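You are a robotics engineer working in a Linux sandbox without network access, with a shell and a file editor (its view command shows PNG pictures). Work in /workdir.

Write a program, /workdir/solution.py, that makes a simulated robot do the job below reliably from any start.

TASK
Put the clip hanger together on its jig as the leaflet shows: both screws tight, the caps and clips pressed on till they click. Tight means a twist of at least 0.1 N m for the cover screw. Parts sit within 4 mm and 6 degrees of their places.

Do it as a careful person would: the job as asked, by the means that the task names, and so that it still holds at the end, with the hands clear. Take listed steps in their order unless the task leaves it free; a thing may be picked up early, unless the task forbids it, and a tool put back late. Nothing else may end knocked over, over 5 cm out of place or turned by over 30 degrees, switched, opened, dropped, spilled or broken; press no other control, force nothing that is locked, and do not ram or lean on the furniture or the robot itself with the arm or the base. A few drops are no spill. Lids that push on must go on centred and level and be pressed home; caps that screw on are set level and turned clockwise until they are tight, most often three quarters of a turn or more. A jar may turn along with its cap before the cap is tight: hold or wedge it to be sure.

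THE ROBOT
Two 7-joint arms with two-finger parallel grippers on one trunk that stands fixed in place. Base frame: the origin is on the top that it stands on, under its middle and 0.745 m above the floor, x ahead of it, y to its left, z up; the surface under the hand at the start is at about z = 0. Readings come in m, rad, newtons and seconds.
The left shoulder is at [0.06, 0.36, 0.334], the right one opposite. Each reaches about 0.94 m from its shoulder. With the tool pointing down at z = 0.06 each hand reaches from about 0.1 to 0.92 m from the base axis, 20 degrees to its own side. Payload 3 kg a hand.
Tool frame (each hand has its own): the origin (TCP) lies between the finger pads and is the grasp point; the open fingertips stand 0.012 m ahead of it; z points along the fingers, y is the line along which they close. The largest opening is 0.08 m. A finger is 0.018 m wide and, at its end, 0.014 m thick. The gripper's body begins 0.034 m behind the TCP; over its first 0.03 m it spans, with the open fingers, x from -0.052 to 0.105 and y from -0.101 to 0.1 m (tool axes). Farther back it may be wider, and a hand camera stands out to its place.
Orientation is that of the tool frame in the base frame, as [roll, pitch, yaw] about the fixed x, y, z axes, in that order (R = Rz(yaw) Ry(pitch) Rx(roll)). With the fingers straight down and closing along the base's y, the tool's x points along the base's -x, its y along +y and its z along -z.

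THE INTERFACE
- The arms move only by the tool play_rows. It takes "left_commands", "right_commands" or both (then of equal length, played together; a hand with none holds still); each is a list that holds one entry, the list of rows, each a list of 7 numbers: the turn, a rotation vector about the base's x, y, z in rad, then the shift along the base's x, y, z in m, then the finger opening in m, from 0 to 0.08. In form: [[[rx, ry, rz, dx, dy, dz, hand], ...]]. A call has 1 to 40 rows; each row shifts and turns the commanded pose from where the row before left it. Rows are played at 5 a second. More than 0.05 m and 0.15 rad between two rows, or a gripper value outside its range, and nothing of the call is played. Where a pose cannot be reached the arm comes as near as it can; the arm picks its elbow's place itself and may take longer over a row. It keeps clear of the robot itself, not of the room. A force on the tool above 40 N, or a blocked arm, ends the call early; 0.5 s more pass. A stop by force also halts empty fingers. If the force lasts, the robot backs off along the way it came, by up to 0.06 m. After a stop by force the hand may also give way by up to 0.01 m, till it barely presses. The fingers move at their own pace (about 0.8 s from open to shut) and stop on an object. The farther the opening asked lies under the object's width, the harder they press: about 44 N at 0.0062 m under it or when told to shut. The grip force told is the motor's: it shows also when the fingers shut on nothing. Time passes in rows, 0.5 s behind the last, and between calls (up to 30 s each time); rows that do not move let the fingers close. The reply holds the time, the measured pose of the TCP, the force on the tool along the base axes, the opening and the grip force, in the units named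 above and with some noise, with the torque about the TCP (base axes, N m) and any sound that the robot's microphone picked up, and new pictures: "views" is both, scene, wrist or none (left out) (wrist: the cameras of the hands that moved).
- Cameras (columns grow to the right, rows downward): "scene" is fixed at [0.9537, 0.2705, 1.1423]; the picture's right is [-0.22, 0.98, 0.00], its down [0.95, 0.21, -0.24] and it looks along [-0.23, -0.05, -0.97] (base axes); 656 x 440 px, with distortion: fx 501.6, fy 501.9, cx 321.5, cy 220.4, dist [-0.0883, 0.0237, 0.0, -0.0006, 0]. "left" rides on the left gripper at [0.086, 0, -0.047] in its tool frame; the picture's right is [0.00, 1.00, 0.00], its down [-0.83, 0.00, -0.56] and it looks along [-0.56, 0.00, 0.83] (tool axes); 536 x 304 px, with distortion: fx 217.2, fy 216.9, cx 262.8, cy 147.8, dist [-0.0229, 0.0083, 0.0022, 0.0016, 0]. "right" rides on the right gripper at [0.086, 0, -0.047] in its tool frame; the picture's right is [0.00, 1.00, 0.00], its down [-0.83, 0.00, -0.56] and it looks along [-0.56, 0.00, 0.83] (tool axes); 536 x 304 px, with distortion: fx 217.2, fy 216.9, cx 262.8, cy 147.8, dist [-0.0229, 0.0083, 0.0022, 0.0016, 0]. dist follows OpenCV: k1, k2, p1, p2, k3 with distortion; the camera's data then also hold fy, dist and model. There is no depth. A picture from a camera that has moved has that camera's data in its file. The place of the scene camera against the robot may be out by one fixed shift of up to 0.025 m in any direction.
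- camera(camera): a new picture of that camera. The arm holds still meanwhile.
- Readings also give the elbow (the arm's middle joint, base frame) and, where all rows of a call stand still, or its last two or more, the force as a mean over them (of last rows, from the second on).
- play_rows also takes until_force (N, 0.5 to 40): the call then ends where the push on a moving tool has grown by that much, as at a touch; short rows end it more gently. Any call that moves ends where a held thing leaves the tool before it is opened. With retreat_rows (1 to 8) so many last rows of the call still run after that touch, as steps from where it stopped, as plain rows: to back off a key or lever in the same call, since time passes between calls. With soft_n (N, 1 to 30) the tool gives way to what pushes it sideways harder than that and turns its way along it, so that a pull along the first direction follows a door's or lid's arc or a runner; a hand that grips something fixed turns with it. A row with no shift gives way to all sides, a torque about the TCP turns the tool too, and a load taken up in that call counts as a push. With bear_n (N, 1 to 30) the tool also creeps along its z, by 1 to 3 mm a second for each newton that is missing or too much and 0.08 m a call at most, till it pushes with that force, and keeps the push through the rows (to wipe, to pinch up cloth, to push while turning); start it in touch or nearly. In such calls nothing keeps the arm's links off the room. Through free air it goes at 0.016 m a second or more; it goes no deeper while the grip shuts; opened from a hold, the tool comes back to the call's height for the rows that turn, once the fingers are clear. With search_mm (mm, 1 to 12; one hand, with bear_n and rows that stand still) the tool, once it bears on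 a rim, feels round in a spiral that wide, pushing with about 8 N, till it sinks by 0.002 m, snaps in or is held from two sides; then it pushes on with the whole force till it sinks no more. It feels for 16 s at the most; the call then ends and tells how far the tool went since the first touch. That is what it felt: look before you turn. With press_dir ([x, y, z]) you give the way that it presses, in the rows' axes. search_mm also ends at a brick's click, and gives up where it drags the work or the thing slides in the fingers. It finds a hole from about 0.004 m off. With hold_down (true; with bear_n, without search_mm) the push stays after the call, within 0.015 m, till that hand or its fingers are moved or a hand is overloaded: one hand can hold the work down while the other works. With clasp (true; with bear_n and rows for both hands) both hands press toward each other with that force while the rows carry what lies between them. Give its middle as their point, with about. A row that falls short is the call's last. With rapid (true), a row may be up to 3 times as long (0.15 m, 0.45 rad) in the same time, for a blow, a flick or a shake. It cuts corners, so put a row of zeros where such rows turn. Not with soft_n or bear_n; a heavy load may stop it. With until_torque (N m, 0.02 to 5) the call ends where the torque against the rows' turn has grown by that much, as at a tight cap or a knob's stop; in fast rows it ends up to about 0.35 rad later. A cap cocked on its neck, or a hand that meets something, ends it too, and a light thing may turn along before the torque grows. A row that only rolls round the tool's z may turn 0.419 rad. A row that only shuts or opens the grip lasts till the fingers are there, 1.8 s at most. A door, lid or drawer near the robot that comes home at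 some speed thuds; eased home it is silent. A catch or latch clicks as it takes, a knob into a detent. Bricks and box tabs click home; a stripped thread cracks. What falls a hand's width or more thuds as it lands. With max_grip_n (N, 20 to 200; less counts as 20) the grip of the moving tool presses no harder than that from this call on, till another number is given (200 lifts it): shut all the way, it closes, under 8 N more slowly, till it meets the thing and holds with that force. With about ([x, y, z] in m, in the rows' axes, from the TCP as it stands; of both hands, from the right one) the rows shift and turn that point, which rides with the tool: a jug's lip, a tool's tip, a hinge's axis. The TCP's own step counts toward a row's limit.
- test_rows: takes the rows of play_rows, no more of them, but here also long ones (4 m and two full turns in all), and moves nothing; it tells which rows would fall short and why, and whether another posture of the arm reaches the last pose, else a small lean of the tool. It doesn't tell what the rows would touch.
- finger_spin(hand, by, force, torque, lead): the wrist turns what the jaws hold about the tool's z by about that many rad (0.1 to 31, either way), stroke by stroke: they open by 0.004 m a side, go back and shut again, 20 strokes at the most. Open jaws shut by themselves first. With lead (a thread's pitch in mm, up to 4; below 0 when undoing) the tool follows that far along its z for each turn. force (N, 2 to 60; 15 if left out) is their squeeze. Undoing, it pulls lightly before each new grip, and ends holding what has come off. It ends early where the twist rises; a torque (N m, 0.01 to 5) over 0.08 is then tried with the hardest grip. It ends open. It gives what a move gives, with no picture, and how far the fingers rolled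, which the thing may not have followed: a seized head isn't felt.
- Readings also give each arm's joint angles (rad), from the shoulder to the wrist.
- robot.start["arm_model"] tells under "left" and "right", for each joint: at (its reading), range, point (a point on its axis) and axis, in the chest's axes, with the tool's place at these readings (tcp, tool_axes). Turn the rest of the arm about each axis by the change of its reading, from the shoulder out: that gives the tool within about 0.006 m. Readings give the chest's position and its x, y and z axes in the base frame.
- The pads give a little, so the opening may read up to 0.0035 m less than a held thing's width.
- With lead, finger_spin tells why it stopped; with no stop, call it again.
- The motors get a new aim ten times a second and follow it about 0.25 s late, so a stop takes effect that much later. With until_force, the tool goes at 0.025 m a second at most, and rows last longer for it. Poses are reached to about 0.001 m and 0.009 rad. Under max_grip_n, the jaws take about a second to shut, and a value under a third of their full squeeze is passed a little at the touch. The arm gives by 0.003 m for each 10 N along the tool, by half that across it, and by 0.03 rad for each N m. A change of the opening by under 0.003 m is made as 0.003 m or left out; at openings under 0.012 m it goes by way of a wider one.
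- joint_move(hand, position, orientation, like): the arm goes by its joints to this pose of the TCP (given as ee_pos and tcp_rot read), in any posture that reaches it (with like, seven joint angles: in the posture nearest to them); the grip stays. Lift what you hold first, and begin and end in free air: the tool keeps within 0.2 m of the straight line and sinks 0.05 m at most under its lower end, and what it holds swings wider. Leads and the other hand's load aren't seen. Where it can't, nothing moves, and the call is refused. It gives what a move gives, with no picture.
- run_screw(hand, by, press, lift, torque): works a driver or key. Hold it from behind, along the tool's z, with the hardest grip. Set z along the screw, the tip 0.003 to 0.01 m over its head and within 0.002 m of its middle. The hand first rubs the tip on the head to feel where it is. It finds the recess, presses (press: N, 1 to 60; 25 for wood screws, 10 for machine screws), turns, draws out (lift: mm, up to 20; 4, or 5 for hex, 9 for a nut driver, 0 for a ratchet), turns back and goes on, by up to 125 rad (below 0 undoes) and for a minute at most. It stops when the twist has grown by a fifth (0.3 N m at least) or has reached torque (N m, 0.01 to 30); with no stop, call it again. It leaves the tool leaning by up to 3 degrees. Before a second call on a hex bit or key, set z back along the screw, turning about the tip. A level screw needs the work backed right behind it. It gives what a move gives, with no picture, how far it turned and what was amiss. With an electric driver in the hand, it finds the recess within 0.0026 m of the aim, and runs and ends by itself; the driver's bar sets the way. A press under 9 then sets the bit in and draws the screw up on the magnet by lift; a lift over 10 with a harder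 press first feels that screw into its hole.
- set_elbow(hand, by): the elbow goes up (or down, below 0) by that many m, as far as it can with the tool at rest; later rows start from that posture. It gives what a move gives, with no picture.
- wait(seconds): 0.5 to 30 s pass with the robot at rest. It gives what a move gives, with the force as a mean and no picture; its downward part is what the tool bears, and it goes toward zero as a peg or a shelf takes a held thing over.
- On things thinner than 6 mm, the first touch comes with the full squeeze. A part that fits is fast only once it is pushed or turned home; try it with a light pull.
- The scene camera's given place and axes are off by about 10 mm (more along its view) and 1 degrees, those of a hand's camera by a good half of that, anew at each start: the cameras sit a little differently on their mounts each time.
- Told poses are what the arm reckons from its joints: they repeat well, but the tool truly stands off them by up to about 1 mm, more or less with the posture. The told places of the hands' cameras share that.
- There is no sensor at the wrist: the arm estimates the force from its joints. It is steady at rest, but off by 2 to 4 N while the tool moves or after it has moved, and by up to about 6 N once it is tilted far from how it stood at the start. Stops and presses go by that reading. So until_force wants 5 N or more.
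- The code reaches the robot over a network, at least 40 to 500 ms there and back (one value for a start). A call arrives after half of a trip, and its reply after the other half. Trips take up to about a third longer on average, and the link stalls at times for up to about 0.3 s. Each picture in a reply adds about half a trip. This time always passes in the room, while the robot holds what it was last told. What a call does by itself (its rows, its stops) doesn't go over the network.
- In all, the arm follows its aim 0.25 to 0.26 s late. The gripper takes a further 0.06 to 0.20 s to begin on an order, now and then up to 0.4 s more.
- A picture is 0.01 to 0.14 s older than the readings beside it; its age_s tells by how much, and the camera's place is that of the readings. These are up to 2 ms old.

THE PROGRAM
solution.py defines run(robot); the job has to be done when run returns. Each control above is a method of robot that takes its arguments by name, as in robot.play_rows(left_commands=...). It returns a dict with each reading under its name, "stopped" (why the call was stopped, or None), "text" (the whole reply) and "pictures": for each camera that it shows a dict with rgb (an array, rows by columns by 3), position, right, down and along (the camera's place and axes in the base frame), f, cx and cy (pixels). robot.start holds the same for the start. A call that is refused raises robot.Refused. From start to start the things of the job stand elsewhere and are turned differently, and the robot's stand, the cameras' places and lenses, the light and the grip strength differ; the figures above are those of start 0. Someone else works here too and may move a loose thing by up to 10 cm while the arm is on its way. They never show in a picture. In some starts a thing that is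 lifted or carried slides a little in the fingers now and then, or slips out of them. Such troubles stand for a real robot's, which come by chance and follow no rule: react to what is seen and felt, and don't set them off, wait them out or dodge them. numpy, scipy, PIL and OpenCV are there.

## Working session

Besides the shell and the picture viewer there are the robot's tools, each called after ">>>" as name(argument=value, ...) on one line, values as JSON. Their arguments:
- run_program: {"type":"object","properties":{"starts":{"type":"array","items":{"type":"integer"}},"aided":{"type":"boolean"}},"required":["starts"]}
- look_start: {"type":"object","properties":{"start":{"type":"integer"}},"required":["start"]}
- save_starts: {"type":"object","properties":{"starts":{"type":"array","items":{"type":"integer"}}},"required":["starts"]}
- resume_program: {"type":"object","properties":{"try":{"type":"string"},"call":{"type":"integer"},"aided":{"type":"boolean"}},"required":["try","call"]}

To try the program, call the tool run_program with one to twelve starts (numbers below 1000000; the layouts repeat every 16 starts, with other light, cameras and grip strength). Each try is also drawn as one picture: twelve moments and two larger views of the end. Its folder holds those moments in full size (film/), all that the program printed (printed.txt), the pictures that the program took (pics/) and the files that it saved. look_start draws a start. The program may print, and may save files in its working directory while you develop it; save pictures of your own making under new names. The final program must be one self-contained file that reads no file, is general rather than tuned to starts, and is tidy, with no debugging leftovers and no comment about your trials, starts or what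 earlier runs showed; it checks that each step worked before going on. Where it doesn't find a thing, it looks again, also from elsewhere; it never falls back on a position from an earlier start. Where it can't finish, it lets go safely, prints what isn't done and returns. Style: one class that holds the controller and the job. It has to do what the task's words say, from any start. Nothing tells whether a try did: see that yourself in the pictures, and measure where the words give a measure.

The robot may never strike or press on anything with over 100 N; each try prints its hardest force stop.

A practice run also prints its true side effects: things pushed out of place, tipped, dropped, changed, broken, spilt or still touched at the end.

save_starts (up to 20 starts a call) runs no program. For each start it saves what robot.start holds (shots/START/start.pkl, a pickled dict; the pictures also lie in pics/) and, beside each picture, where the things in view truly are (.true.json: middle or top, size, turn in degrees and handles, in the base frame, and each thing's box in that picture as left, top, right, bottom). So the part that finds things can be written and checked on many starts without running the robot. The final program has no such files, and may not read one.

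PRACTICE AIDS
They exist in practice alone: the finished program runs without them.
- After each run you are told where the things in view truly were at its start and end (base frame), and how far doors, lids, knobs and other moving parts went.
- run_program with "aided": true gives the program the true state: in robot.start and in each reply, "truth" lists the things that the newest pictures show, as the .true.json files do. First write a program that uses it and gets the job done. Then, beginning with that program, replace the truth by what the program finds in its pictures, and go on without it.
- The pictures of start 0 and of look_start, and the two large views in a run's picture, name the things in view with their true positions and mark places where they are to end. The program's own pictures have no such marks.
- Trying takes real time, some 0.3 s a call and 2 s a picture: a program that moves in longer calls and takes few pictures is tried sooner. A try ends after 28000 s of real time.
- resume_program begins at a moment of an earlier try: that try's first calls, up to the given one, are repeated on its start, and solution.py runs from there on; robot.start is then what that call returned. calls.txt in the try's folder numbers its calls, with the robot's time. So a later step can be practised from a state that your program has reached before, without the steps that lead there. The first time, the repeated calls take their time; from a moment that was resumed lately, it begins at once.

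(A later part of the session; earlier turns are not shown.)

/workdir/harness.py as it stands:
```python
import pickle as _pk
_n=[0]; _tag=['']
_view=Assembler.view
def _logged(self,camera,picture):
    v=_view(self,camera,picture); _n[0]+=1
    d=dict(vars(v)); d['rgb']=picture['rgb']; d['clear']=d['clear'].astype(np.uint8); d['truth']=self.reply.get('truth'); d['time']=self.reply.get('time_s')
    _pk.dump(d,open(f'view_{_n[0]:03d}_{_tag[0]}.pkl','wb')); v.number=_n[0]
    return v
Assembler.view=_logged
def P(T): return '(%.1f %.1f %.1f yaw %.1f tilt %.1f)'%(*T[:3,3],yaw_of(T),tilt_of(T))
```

View /workdir/v/a.png

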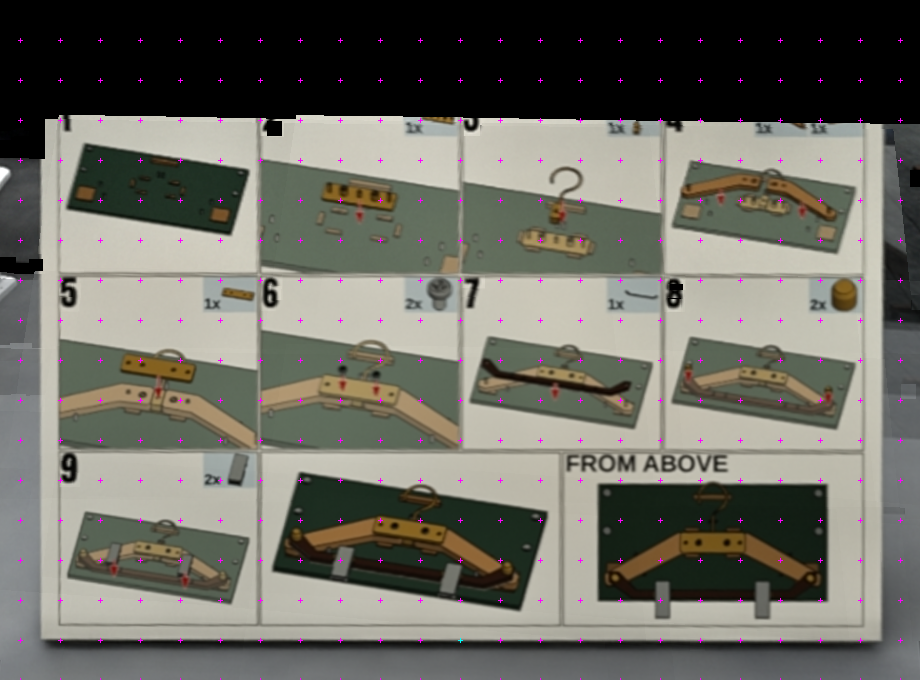

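```bash
cd /workdir && ls && wc -l src/*.py && cat build.py
```

```text
ba.py
build.py
dev.py
dv.py
harness.py
kin.py
lib0.py
lst.py
meas.py
mont.py
pics
runs
shots
sol.py
solution.py
src
start0
t1.py
t2.py
t3.py
t4.py
t5.py
v
x_survey.py
  109 src/a_geometry.py
   18 src/b_models.py
   34 src/c_camera.py
  131 src/d_vision.py
  149 src/e_robot.py
  441 total
import sys,glob
src=''.join(open(f).read() for f in sorted(glob.glob('/workdir/src/*.py')))
open('/workdir/sol.py','w').write(src)
if len(sys.argv)>1:
    src+='\n\n'+open('/workdir/harness.py').read()+'\n\n'+''.join(open(f).read()+'\n' for f in sys.argv[1:])
open('/workdir/solution.py','w').write(src)
compile(src,'solution.py','exec')
```

```bash
cd /workdir && cat src/a_geometry.py src/b_models.py src/c_camera.py src/d_vision.py
```

```text
"""Puts the clip hanger together on its jig.

Lengths are in mm, angles in degrees and poses are 4 x 4 matrices in the base frame. The jig's frame has its
origin on the table under the middle of the yoke's nest, x along the yoke and y toward the hook.
"""
from types import SimpleNamespace

import cv2
import numpy as np
from scipy import ndimage
from scipy.optimize import least_squares
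from scipy.spatial import cKDTree
from scipy.spatial.transform import Rotation

inv = np.linalg.inv
norm = np.linalg.norm


# ---------------------------------------------------------------- geometry

def shift(x=0.0, y=0.0, z=0.0):
    matrix = np.eye(4)
    matrix[:3, 3] = x, y, z
    return matrix


def spin(x=0.0, y=0.0, z=0.0):
    """The turn by a rotation vector."""
    matrix = np.eye(4)
    matrix[:3, :3] = cv2.Rodrigues(np.radians([x, y, z], dtype=float))[0]
    return matrix


def frame(x=0.0, y=0.0, z=0.0, yaw=0.0):
    return shift(x, y, z) @ spin(z=yaw)


def turn_of(pose):
    return Rotation.from_matrix(pose[:3, :3]).as_rotvec(degrees=True)


def yaw_of(pose):
    return np.degrees(np.arctan2(pose[1, 0] - pose[0, 1], pose[0, 0] + pose[1, 1]))


def tilt_of(pose):
    return np.degrees(np.arccos(np.clip(pose[2, 2], -1, 1)))


def level(pose):
    return frame(*pose[:3, 3], yaw_of(pose))


def wrap(angle):
    return (angle + 180) % 360 - 180


def apply(pose, points):
    return np.asarray(points, float) @ pose[:3, :3].T + pose[:3, 3]


def unit(vectors):
    return vectors / np.maximum(norm(vectors, axis=-1, keepdims=True), 1e-9)


def nudge(pose, step):
    """The pose shifted by step[:3] and turned about its origin by step[3:], both along the base's axes."""
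    moved = spin(*step[3:6]) @ pose
    moved[:3, 3] = pose[:3, 3] + step[:3]
    return moved


def gap(start, end):
    """The step by which nudge takes start to end."""
    return np.r_[end[:3, 3] - start[:3, 3], turn_of(end @ inv(start))]


def box(x, y, length, width):
    return [(x + sx * length / 2, y + sy * width / 2) for sx, sy in ((-1, -1), (1, -1), (1, 1), (-1, 1))]


def arc(x, y, radius, angles):
    return [(x + radius * np.cos(a), y + radius * np.sin(a)) for a in np.radians(angles)]


def disc(x, y, diameter):
    return arc(x, y, diameter / 2, np.arange(0, 360, 30))


def mirrored(outline):
    return [(-x, y) for x, y in outline[::-1]]


def rim(outline, z, step=4.0, trim=3.0):
    """Edge samples (point, outward normal, tangent) along a counter-clockwise outline, clear of its corners."""
    corners = np.array(outline, float)
    samples = []
    for a, b in zip(corners, np.roll(corners, -1, axis=0)):
        length, along = norm(b - a), unit(b - a)
        count = max(1, round((length - 2 * trim) / step))
        for s in length / 2 + (np.arange(count) - (count - 1) / 2) * (length - 2 * trim) / count:
            samples.append([*(a + s * along), z, along[1], -along[0], 0, *along, 0])
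    return np.array(samples)


def bore(x, y, diameter, z, count=14):
    """Edge samples round a hole; their normals point into it."""
    return np.array([[x + c * diameter / 2, y + s * diameter / 2, z, -c, -s, 0, -s, c, 0]
                     for c, s in arc(0, 0, 1, np.arange(count) * 360 / count)])


# ---------------------------------------------------------------- the robot and the work

HANDS = ("left", "right")
DOWN = np.diag([-1.0, 1.0, -1.0, 1.0])
LENS = np.array([-86.0, 0.0, 47.0])
SIGHT = np.array([0.5624, 0.0, -0.8269])
TIP = 12.0
WIDE = 80.0

PLATE_TOP = 12.0
JIG_PLATE = box(0, -11, 390, 200)
JIG_BLOCKS = ([(box(x, y, 24, 6), 16.4) for x in (-35, 35) for y in (-22, 22)]
              + [(box(x, 0, 6, 24), 16.4) for x in (-60, 60)]
              + [(box(x, -55, 40, 40), 16.2) for x in (-160, 160)]
              + [(box(0, 78, 64, 8), 21.8)])
JIG_EDGES = np.vstack([rim(outline, z, trim=2.0) for outline, z in JIG_BLOCKS])


# ---------------------------------------------------------------- pictures

def project(view, points):
    """Pixels of points in the base frame; points behind the camera land far outside the picture."""
    local = (points - view.pose[:3, 3]) @ view.pose[:3, :3]
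    depth = np.maximum(local[..., 2], 1.0)
    x, y = np.clip(local[..., 0] / depth, -2, 2), np.clip(local[..., 1] / depth, -2, 2)
    k1, k2, p1, p2, k3 = view.lens
    r = x * x + y * y
    scale = 1 + r * (k1 + r * (k2 + r * k3))
    u = x * scale + 2 * p1 * x * y + p2 * (r + 2 * x * x)
    v = y * scale + p1 * (r + 2 * y * y) + 2 * p2 * x * y
    pixels = np.stack([u, v], -1) * view.matrix.diagonal()[:2] + view.matrix[:2, 2]
    return np.where(local[..., 2:] > 1.0, pixels, -1e4)


def ground(view, pixels, z):
    """Where the rays through pixels meet the level plane at height z."""
    flat = cv2.undistortPoints(np.asarray(pixels, float).reshape(-1, 1, 2), view.matrix, view.lens)[:, 0]
    rays = np.c_[flat, np.ones(len(flat))] @ view.pose[:3, :3].T
    return view.pose[:3, 3] + rays * ((z - view.pose[2, 3]) / np.minimum(rays[:, 2:], -1e-3))


def sample(image, pixels, smooth=cv2.INTER_LINEAR):
    """The image's values at an array of pixels of any shape; zero outside the image."""
    pixels = np.asarray(pixels, np.float32)
    values = cv2.remap(image, pixels.reshape(-1, pixels.shape[-2], 2), None, smooth)
    return values.reshape(pixels.shape[:-1] + image.shape[2:])


def ramp(values, low, high):
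    return np.clip((values - low) / (high - low), 0, 1)


def colours(view):
    """Maps from 0 to 1 of the work's colours, after balancing the picture on its grey."""
    if view.maps is None:
        rgb = cv2.GaussianBlur(view.rgb, (0, 0), 0.7) + 4
        warm = np.log(rgb[..., 0] / rgb[..., 1]) - view.cast[0]
        yellow = np.log(rgb[..., 1] / rgb[..., 2]) - view.cast[1]
        light = rgb.mean(2)
        brass = ramp(yellow - 2 * warm, 0.12, 0.3) * ramp(warm, -0.14, -0.08) * ramp(yellow, 0.25, 0.4)
        view.maps = {
            "green": ramp(-warm, 0.08, 0.16) * ramp(yellow, 0.03, 0.1) * ramp(light, 15, 25),
            "wood": ramp(warm, 0.08, 0.17) * ramp(yellow, 0.22, 0.34) * ramp(light, 35, 55) * (1 - brass),
            "brass": brass * ramp(light, 30, 45),
            "brown": ramp(warm, 0.1, 0.22) * ramp(1.3 * warm - yellow, -0.1, 0.05) * ramp(-warm, -0.8, -0.65),
            "red": ramp(warm, 0.55, 0.75) * ramp(-yellow, -0.25, -0.1) * ramp(light, 35, 50),
            "grey": ramp(-np.hypot(warm, yellow), -0.16, -0.08)}
    return view.maps


def cast_of(rgb):
    """The colour cast of a picture, from its greyest pixels."""
    rgb = cv2.blur(rgb, (3, 3)).reshape(-1, 3) + 4
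    chroma = -np.diff(np.log(rgb[(rgb.mean(1) > 55) & (rgb.mean(1) < 200)]))
    cast = np.zeros(2)
    for reach in (0.22, 0.12, 0.06):
        cast = np.median(chroma[norm(chroma - cast, axis=1) < reach], axis=0)
    return cast


def match(view, evidence, z, template, centre, reach, cell=2.0, yaws=range(0, 360, 5)):
    """Slides and turns a template over the evidence as it lies on the plane at height z; returns the best fit."""
    steps = np.arange(-reach, reach + cell, cell)
    plane = np.stack(np.broadcast_arrays(centre[0] + steps[None], centre[1] + steps[:, None], z), -1)
    flat = sample((evidence * view.clear).astype(np.float32), project(view, plane))
    middle = (len(template) - 1) / 2
    best = -np.inf, None
    for yaw in yaws:
        turned = cv2.warpAffine(template, cv2.getRotationMatrix2D((middle, middle), -yaw, 1), template.shape)
        scores = cv2.filter2D(flat, -1, turned, borderType=cv2.BORDER_CONSTANT)
        _, score, _, (column, row) = cv2.minMaxLoc(scores)
        if score > best[0]:
            best = score, frame(*plane[row, column, :2], 0, yaw)
    return best


def stencil(outlines, cell=2.0, band=6.0):
    """A template that is positive inside the outlines and negative in a band around them; a perfect fit gives 1."""
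    half = int((max(norm(outline, axis=1).max() for outline in outlines) + band) / cell) + 2
    inside = np.zeros((2 * half + 1,) * 2, np.uint8)
    for outline in outlines:
        cv2.fillPoly(inside, [np.round((np.array(outline) / cell + half) * 16).astype(np.int32)], 1, shift=4)
    away = ndimage.distance_transform_edt(1 - inside) * cell
    around = (away > cell) & (away <= band + cell)
    return (0.5 * inside / inside.sum() - 0.5 * around / around.sum()).astype(np.float32)


def find_edges(view, image, edges, reach):
    """Seeks each edge sample, bright inside and dark outside, within reach pixels along its normal.

    Returns the pixels found, the normals in the picture, the contrast and whether the sample is in sight.
    """
    pixels = project(view, edges[:, :3])
    along = unit(project(view, edges[:, :3] + 0.2 * edges[:, 6:]) - pixels)
    across = along[:, ::-1] * [1, -1]
    across *= np.sign(((project(view, edges[:, :3] + 0.2 * edges[:, 3:6]) - pixels) * across).sum(1))[:, None]
    steps = np.arange(-reach - 0.75, reach + 0.76, 0.25)
    line = pixels[:, None] + steps[:, None] * across[:, None]
    profile = sum(sample(image, line + side * along[:, None], cv2.INTER_CUBIC) for side in (-0.7, 0, 0.7)) / 3
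    fall = profile[:, :-4] - profile[:, 4:]
    peaks = np.where((fall[:, 1:-1] >= fall[:, :-2]) & (fall[:, 1:-1] >= fall[:, 2:]), fall[:, 1:-1], 0)
    index = (peaks * (1 - 0.4 * (steps[3:-3] / reach) ** 2)).argmax(1)
    rows = np.arange(len(edges))
    before, top, after = (fall[rows, index + k] for k in range(3))
    offset = steps[3:-3][index] + np.clip(0.125 * (before - after) / np.minimum(before - 2 * top + after, -1e-6),
                                          -0.25, 0.25)
    seen = sample(view.clear, line).min(1) > 0.99
    return pixels + offset[:, None] * across, across, peaks[rows, index] * seen, seen


def moved(edges, pose):
    return np.c_[apply(pose, edges[:, :3]), edges[:, 3:6] @ pose[:3, :3].T, edges[:, 6:] @ pose[:3, :3].T]


def calibrate(views, jig, leeway):
    """Fits the camera's error on its mount and the jig's pose to pictures of the jig's blocks."""
    spread = np.r_[6, 6, 6, 1, 1, 1, leeway, leeway, 0.5, 0.05, 0.05, leeway / 4]

    def model(x):
        for view in views:
            view.pose = view.told @ nudge(np.eye(4), x[:6])
        return moved(JIG_EDGES, nudge(jig, x[6:]))

    def residuals(x, found):
        points = model(x)[:, :3]
        return np.concatenate([((project(view, points[use]) - pixels) * across).sum(1) * weight
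                               for view, (use, pixels, across, weight) in zip(views, found)] + [0.5 * x / spread])

    x = np.zeros(12)
    found = []
    for view in views:
        own, _ = fit([view], JIG_EDGES, view.guess, (30, 30, 10, 3, 3, 5), RED, (5, 3, 2, 1.5))
        pixels, across, contrast, _ = find_edges(view, view.rgb @ RED, moved(JIG_EDGES, own), 1.5)
        use = contrast > 8
        found.append((use, pixels[use], across[use], 1.0))
    for loss in ("linear", "soft_l1"):
        x = least_squares(residuals, x, args=(found,), loss=loss, f_scale=0.3, x_scale=spread).x
    errors = np.abs(residuals(x, found))
    return nudge(np.eye(4), x[:6]), nudge(jig, x[6:]), np.median(errors), len(errors)


RED = np.float32([1, 0, 0])


def fit(views, edges, pose, spread, channel, reaches):
    """Refines a pose by the edges in the pictures; spread tells how far each of its six numbers may be off."""
    images = [view.rgb @ channel for view in views]
    spread = np.array(spread, float)
    x = np.zeros(6)
    for reach in reaches:
        now = moved(edges, pose @ nudge(np.eye(4), x))
        found = [find_edges(view, image, now, reach) for view, image in zip(views, images)]

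        def residuals(x):
            points = apply(pose @ nudge(np.eye(4), x), edges[:, :3])
            return np.concatenate([((project(view, points) - pixels) * across).sum(1)[contrast > 4]
                                   for view, (pixels, across, contrast, _) in zip(views, found)] + [x / spread])

        x = least_squares(residuals, x, loss="cauchy", f_scale=0.25 * reach, x_scale=spread, max_nfev=12).x
    errors = np.abs(residuals(x)[:-6])
    return pose @ nudge(np.eye(4), x), (errors < 0.8).sum() / max(sum(seen.sum() for *_, seen in found), 1)
```

```bash
cd /workdir && cat src/e_robot.py; cat src/x_survey.py 2>/dev/null || cat x_survey.py; cat src/harness.py 2>/dev/null || cat harness.py; cat dv.py 2>/dev/null || cat src/dv.py
```

```text
class Trouble(Exception):
    """A step did not work."""


class Assembler:
    """The controller and the job.

    A hand's pose is that of its upright frame: the origin is the grasp point, z points back along the fingers,
    y is the closing line and the camera is on the side of -x.
    """

    def __init__(self, robot):
        self.robot = robot
        self.reply = robot.start
        self.arms = robot.start["arm_model"]
        self.chest = 1000 * np.array(robot.start["chest position"])
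        self.aim = {hand: self.hand(hand) for hand in HANDS}
        self.opening = {hand: 1000 * robot.start[hand + "_gripper_width"] for hand in HANDS}
        self.mount = {camera: np.eye(4) for camera in HANDS + ("scene",)}
        self.cast = {camera: cast_of(picture["rgb"].astype(np.float32))
                     for camera, picture in robot.start["pictures"].items()}
        self.jig = None

    # ------------------------------------------------------------ readings

    def call(self, control, **arguments):
        self.reply = getattr(self.robot, control)(**arguments)
        return self.reply

    def hand(self, hand):
        pose = shift(*1000 * np.array(self.reply[hand + "_ee_pos"]))
        pose[:3, :3] = Rotation.from_euler("xyz", self.reply[hand + "_tcp_rot"]).as_matrix()
        return pose @ DOWN

    def width(self, hand):
        return 1000 * self.reply[hand + "_gripper_width"]

    def view(self, camera, picture):
        told = shift(*1000 * np.array(picture["position"]))
        told[:3, :3] = Rotation.from_matrix(np.c_[picture["right"], picture["down"], picture["along"]]).as_matrix()
        view = SimpleNamespace(
            camera=camera, rgb=picture["rgb"].astype(np.float32), told=told, pose=told @ self.mount[camera],
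            matrix=np.array([[picture["f"], 0, picture["cx"]], [0, picture.get("fy", picture["f"]), picture["cy"]],
                             [0, 0, 1]]),
            lens=np.array(picture.get("dist", np.zeros(5)), float), cast=self.cast[camera], maps=None,
            clear=np.pad(np.ones(np.array(picture["rgb"].shape[:2]) - 4, np.float32), 2))
        if camera in HANDS:
            view.hand, view.width = self.hand(camera), self.width(camera)
            self.mask_fingers(view, 0.5 if self.mount[camera][:3, 3].any() else 7.0)
        return view

    @staticmethod
    def mask_fingers(view, margin):
        half = view.width / 2
        for side in (-1, 1):
            for levels in (((-TIP, 0, 14.5, 9), (9, 0, 15.5, 9.5)), ((9, 6, 15.5, 9.5), (34, 14, 30, 11))):
                corners = [(sx * (depth + margin), side * (half + y), z - margin)
                           for z, inner, outer, depth in levels for y in (inner - margin, outer + margin)
                           for sx in (-1, 1)]
                hull = cv2.convexHull(project(view, apply(view.hand, corners)).round().astype(np.int32))
                cv2.fillConvexPoly(view.clear, hull, 0)

    def snap(self, hand):
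        """A picture from the hand's camera, with the arm at rest."""
        self.play(hand, [self.aim[hand]] * 2, views="wrist")
        return self.view(hand, self.reply["pictures"][hand])

    # ------------------------------------------------------------ the arms

    def shoulder(self, hand):
        return self.chest + 1000 * np.array(self.arms[hand]["point"][0])

    def bearing(self, hand, pose):
        """The direction from the shoulder to the pose."""
        x, y, _ = pose[:3, 3] - self.shoulder(hand)
        return np.degrees(np.arctan2(y, x))

    def twist(self, hand, pose):
        """The hand's yaw, counted the way round that its wrist can go."""
        middle = self.bearing(hand, pose) + (-45 if hand == "left" else 45)
        return middle + wrap(yaw_of(pose) - middle)

    def links(self, hand, angles):
        """The hand's pose and the joints' points and axes at these joint angles."""
        arm = self.arms[hand]
        pose, points, axes = shift(*self.chest), [], []
        for point, axis, angle in zip(1000 * np.array(arm["point"]), unit(np.array(arm["axis"])), angles - arm["at"]):
            points.append(apply(pose, point))
            axes.append(pose[:3, :3] @ axis)
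            joint = spin(*np.degrees(angle) * axis)
            joint[:3, 3] = point - joint[:3, :3] @ point
            pose = pose @ joint
        tool = shift(*1000 * np.array(arm["tcp"]))
        tool[:3, :3] = np.array(arm["tool_axes"]).T
        return pose @ tool @ DOWN, np.array(points), np.array(axes)

    def posture(self, hand, pose):
        """The joints' points with the elbow up and the hand at the pose, or None if that is hard on the arm."""
        sign = self.arms[hand]["axis"][0][2]
        bearing = self.bearing(hand, pose)
        angles = np.array([np.radians(sign * bearing), 0.7, 0, 1.8, 0, 0.8,
                           np.radians(sign * (bearing - self.twist(hand, pose)))])
        free = [0, 1, 3, 4, 5, 6]
        for _ in range(16):
            now, points, axes = self.links(hand, angles)
            turn = cv2.Rodrigues(pose[:3, :3] @ now[:3, :3].T)[0].ravel()
            error = np.r_[(pose[:3, 3] - now[:3, 3]) / 300, turn]
            if norm(error) < 0.002:
                low, high = np.array(self.arms[hand]["range"]).T
                easy = angles[3] > 0.62 and abs(angles[4]) < 1.3
                return points if easy and np.all((angles > low + 0.15) & (angles < high - 0.15)) else None
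            jacobian = np.c_[np.cross(axes, now[:3, 3] - points) / 300, axes].T[:, free]
            step = jacobian.T @ np.linalg.solve(jacobian @ jacobian.T + 1e-4 * np.eye(6), error)
            angles[free] += step * min(1, 0.5 / np.abs(step).max())
        return None

    def line(self, hand, start, end, stride=40.0):
        """Poses from start to end, a row apart, turning the way round that the wrist can go."""
        ends = np.array([np.r_[pose[:3, 3], turn_of(pose @ spin(z=-yaw_of(pose)))[:2], self.twist(hand, pose)]
                         for pose in (start, end)])
        span = ends[1] - ends[0]
        count = int(max(norm(span[:3]) / stride, (norm(span[3:5]) + abs(span[5])) / 8)) + 1
        return [shift(x, y, z) @ spin(a, b) @ spin(z=yaw)
                for x, y, z, a, b, yaw in np.linspace(*ends, count + 1)[1:]]

    def play(self, hand, poses, opening=None, **options):
        """Runs the hand through the poses; returns why it was stopped, or None."""
        if opening is not None:
            self.opening[hand] = float(np.clip(opening, 0, WIDE))
        for first in range(0, len(poses), 40):
            track = [self.aim[hand]] + poses[first:first + 40]
            steps = [gap(a, b) for a, b in zip(track, track[1:])]
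            rows = [[*map(float, np.radians(step[3:])), *map(float, step[:3] / 1000), self.opening[hand] / 1000]
                    for step in steps]
            reply = self.call("play_rows", **{hand + "_commands": [rows]}, **options)
            short = any(key.startswith(hand + " hand out of reach") for key in reply)
            self.aim[hand] = self.hand(hand) if reply["stopped"] or short else track[-1]
            if reply["stopped"] or short:
                return reply["stopped"] or "out of reach"
        return None

    def move(self, hand, pose, stride=40.0, **options):
        return self.play(hand, self.line(hand, self.aim[hand], pose, stride), **options)

    def raise_elbow(self, hand):
        if abs(self.reply[hand + "_joint angles"][2]) > 0.3:
            self.call("set_elbow", hand=hand, by=0.3)
def sight(point,distance,yaw,pitch):
    R=spin(z=yaw)@spin(y=pitch); return shift(*(np.array(point)-R[:3,:3]@(LENS+SIGHT*distance)))@R
JIGT=stencil([JIG_PLATE],3.0,9.0)
def coarse_jig(v,centre,reach):
    m=colours(v); s,T=match(v,2*m['green']-1,12,JIGT,centre,reach,3.0,range(0,360,4))
    return s,T
BL=stencil([o for o,z in JIG_BLOCKS],1.5,5.0)
def fine_jig(v,T,both=True,reach=25):
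    m=colours(v); y=yaw_of(T); best=(-9,None)
    for flip in((0,180) if both else (0,)):
        c=apply(T,[0,-22 if flip else 0,0])
        r=match(v,2*m['wood']-1,16,BL,c,215,1.5,y+flip+np.arange(-4,5,2))
        if r[0]>best[0]: best=r
    return best
def run(robot):
    a=Assembler(robot); _pk.dump(robot.start,open('start.pkl','wb'))
    _tag[0]='start'; res=[]
    for c,p in robot.start['pictures'].items():
        v=a.view(c,p); s,T=coarse_jig(v,(550,100),600); s2,T2=fine_jig(v,T); print(c,round(s,2),P(T),round(s2,2),P(T2)); res.append((s+s2,T2))
    jig=max(res,key=lambda r:r[0])[1]; J=yaw_of(jig)-90
    def go(h,T,tag):
        if a.posture(h,T) is None: print('hard',tag,P(T))
        a.raise_elbow(h); r=a.move(h,T)
        if r: print(tag,r,a.reply[h+'_joint angles'])
        _tag[0]=tag; return a.snap(h)
    for h in HANDS:
        T=a.aim[h].copy(); T[2,3]=max(T[2,3],320); a.move(h,T)
    park={'left':frame(430,620,320),'right':frame(430,-480,320)}
    a.move('right',park['right'])
    T=sight(jig[:3,3],330,0,15); a.move('left',frame(*T[:2,3],320,0)); v=go('left',T,'find'); s,T=coarse_jig(v,jig[:2,3],350); s2,jig=fine_jig(v,T); J=yaw_of(jig)-90; print(s,s2,P(jig))
    for h in HANDS:
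        vs=[]
        plan=[(0,0,260,0,15),(0,0,190,75,10),(0,0,190,-80,10),(0,0,210,-165,10),(0,0,150,0,0)] if h=='left' else [(-90,0,260,10,5),(-100,0,200,-65,5),(-100,0,200,100,10),(-100,0,200,185,10),(-80,0,170,20,0)]
        for i,(x,y,d,yaw,pitch) in enumerate(plan):
            T=sight(apply(jig,[x,y,12]),d,J+yaw,pitch)
            if i==0: a.move(h,frame(*T[:2,3],320,yaw_of(T)))
            v=go(h,T,'cal'+h[0]); s,v.guess=fine_jig(v,jig,i==0); vs.append(v)
            if i==0 and h=='left': jig=v.guess
            if s<0.6: print('weak',s)
        a.mount[h],j,e,n=calibrate(vs,jig,20); print(h,np.round(gap(np.eye(4),a.mount[h]),2),P(j),round(e,2),n)
        if h=='left': jig=j
        a.move(h,frame(*a.aim[h][:2,3],300,yaw_of(a.aim[h])))
        xs=(-20,230,470) if h=='left' else (-250,-450)
        for k,x in enumerate(xs):
            for y,yaw,pitch in((-70,0,8),(150,-90 if h=='left' else 90,18))[::1 if k%2==0 else -1]:
                T=sight(apply(jig,[x,y,0]),300,J+yaw,pitch)
                a.move(h,frame(*a.aim[h][:2,3],290,yaw_of(a.aim[h]))); a.move(h,frame(*T[:2,3],290,yaw_of(T)))
                go(h,T,'survey')
        a.move(h,frame(*a.aim[h][:2,3],320,yaw_of(a.aim[h]))); a.move(h,park[h])
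    _tag[0]='scene'; a.call('play_rows',left_commands=[[[0,0,0,0,0,0,0.08]]],views='scene'); a.view('scene',a.reply['pictures']['scene'])
    _pk.dump((jig,a.mount),open('cal.pkl','wb'))
import pickle as _pk
_n=[0]; _tag=['']
_view=Assembler.view
def _logged(self,camera,picture):
    v=_view(self,camera,picture); _n[0]+=1
    d=dict(vars(v)); d['rgb']=picture['rgb']; d['clear']=d['clear'].astype(np.uint8); d['truth']=self.reply.get('truth'); d['time']=self.reply.get('time_s')
    _pk.dump(d,open(f'view_{_n[0]:03d}_{_tag[0]}.pkl','wb')); v.number=_n[0]
    return v
Assembler.view=_logged
def P(T): return '(%.1f %.1f %.1f yaw %.1f tilt %.1f)'%(*T[:3,3],yaw_of(T),tilt_of(T))
import pickle,glob,sys,time,os
exec(open('/workdir/sol.py').read())
def P(T): return '(%.1f %.1f %.1f yaw %.1f tilt %.1f)'%(*T[:3,3],yaw_of(T),tilt_of(T))
def rundir(r): return sorted(glob.glob(f'/workdir/runs/{int(r):03d}_*'))[0]
def lv(f,mount=None):
    d=pickle.load(open(f,'rb')); v=SimpleNamespace(**d); v.raw=v.rgb; v.rgb=v.rgb.astype(np.float32); v.clear=v.clear.astype(np.float32); v.maps=None; v.name=f.split('view_')[-1][:-4]
    if mount: v.pose=v.told@mount[v.camera]
    return v
def views(r,pat='*',cal=True):
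    d=rundir(r); m=pickle.load(open(d+'/cal.pkl','rb'))[1] if cal and os.path.exists(d+'/cal.pkl') else None
    return [lv(f,m) for f in sorted(glob.glob(f'{d}/view_{pat}.pkl'))]
def label(im,t): 
    im=np.ascontiguousarray(im); cv2.putText(im,str(t),(3,14),0,0.45,(255,0,255),1); return im
def sheet(f,ims,cols,sc=1):
    ims=[cv2.resize(np.clip(i,0,255).astype(np.uint8),None,fx=sc,fy=sc,interpolation=cv2.INTER_CUBIC) for i in ims]
    h=max(i.shape[0] for i in ims);w=max(i.shape[1] for i in ims);W=np.zeros((-(-len(ims)//cols)*h,cols*w,3),np.uint8)
    for k,i in enumerate(ims): W[k//cols*h:k//cols*h+i.shape[0],k%cols*w:k%cols*w+i.shape[1]]=i
    cv2.imwrite(f,W[:,:,::-1])
if __name__=='__main__':
    r=sys.argv[1]; cols=int(sys.argv[2]); sc=float(sys.argv[3])
    vs=[v for p in sys.argv[4:] for v in views(r,p)]
    sheet('/workdir/v/a.png',[label(v.raw.copy(),v.name) for v in vs],cols,sc)
```

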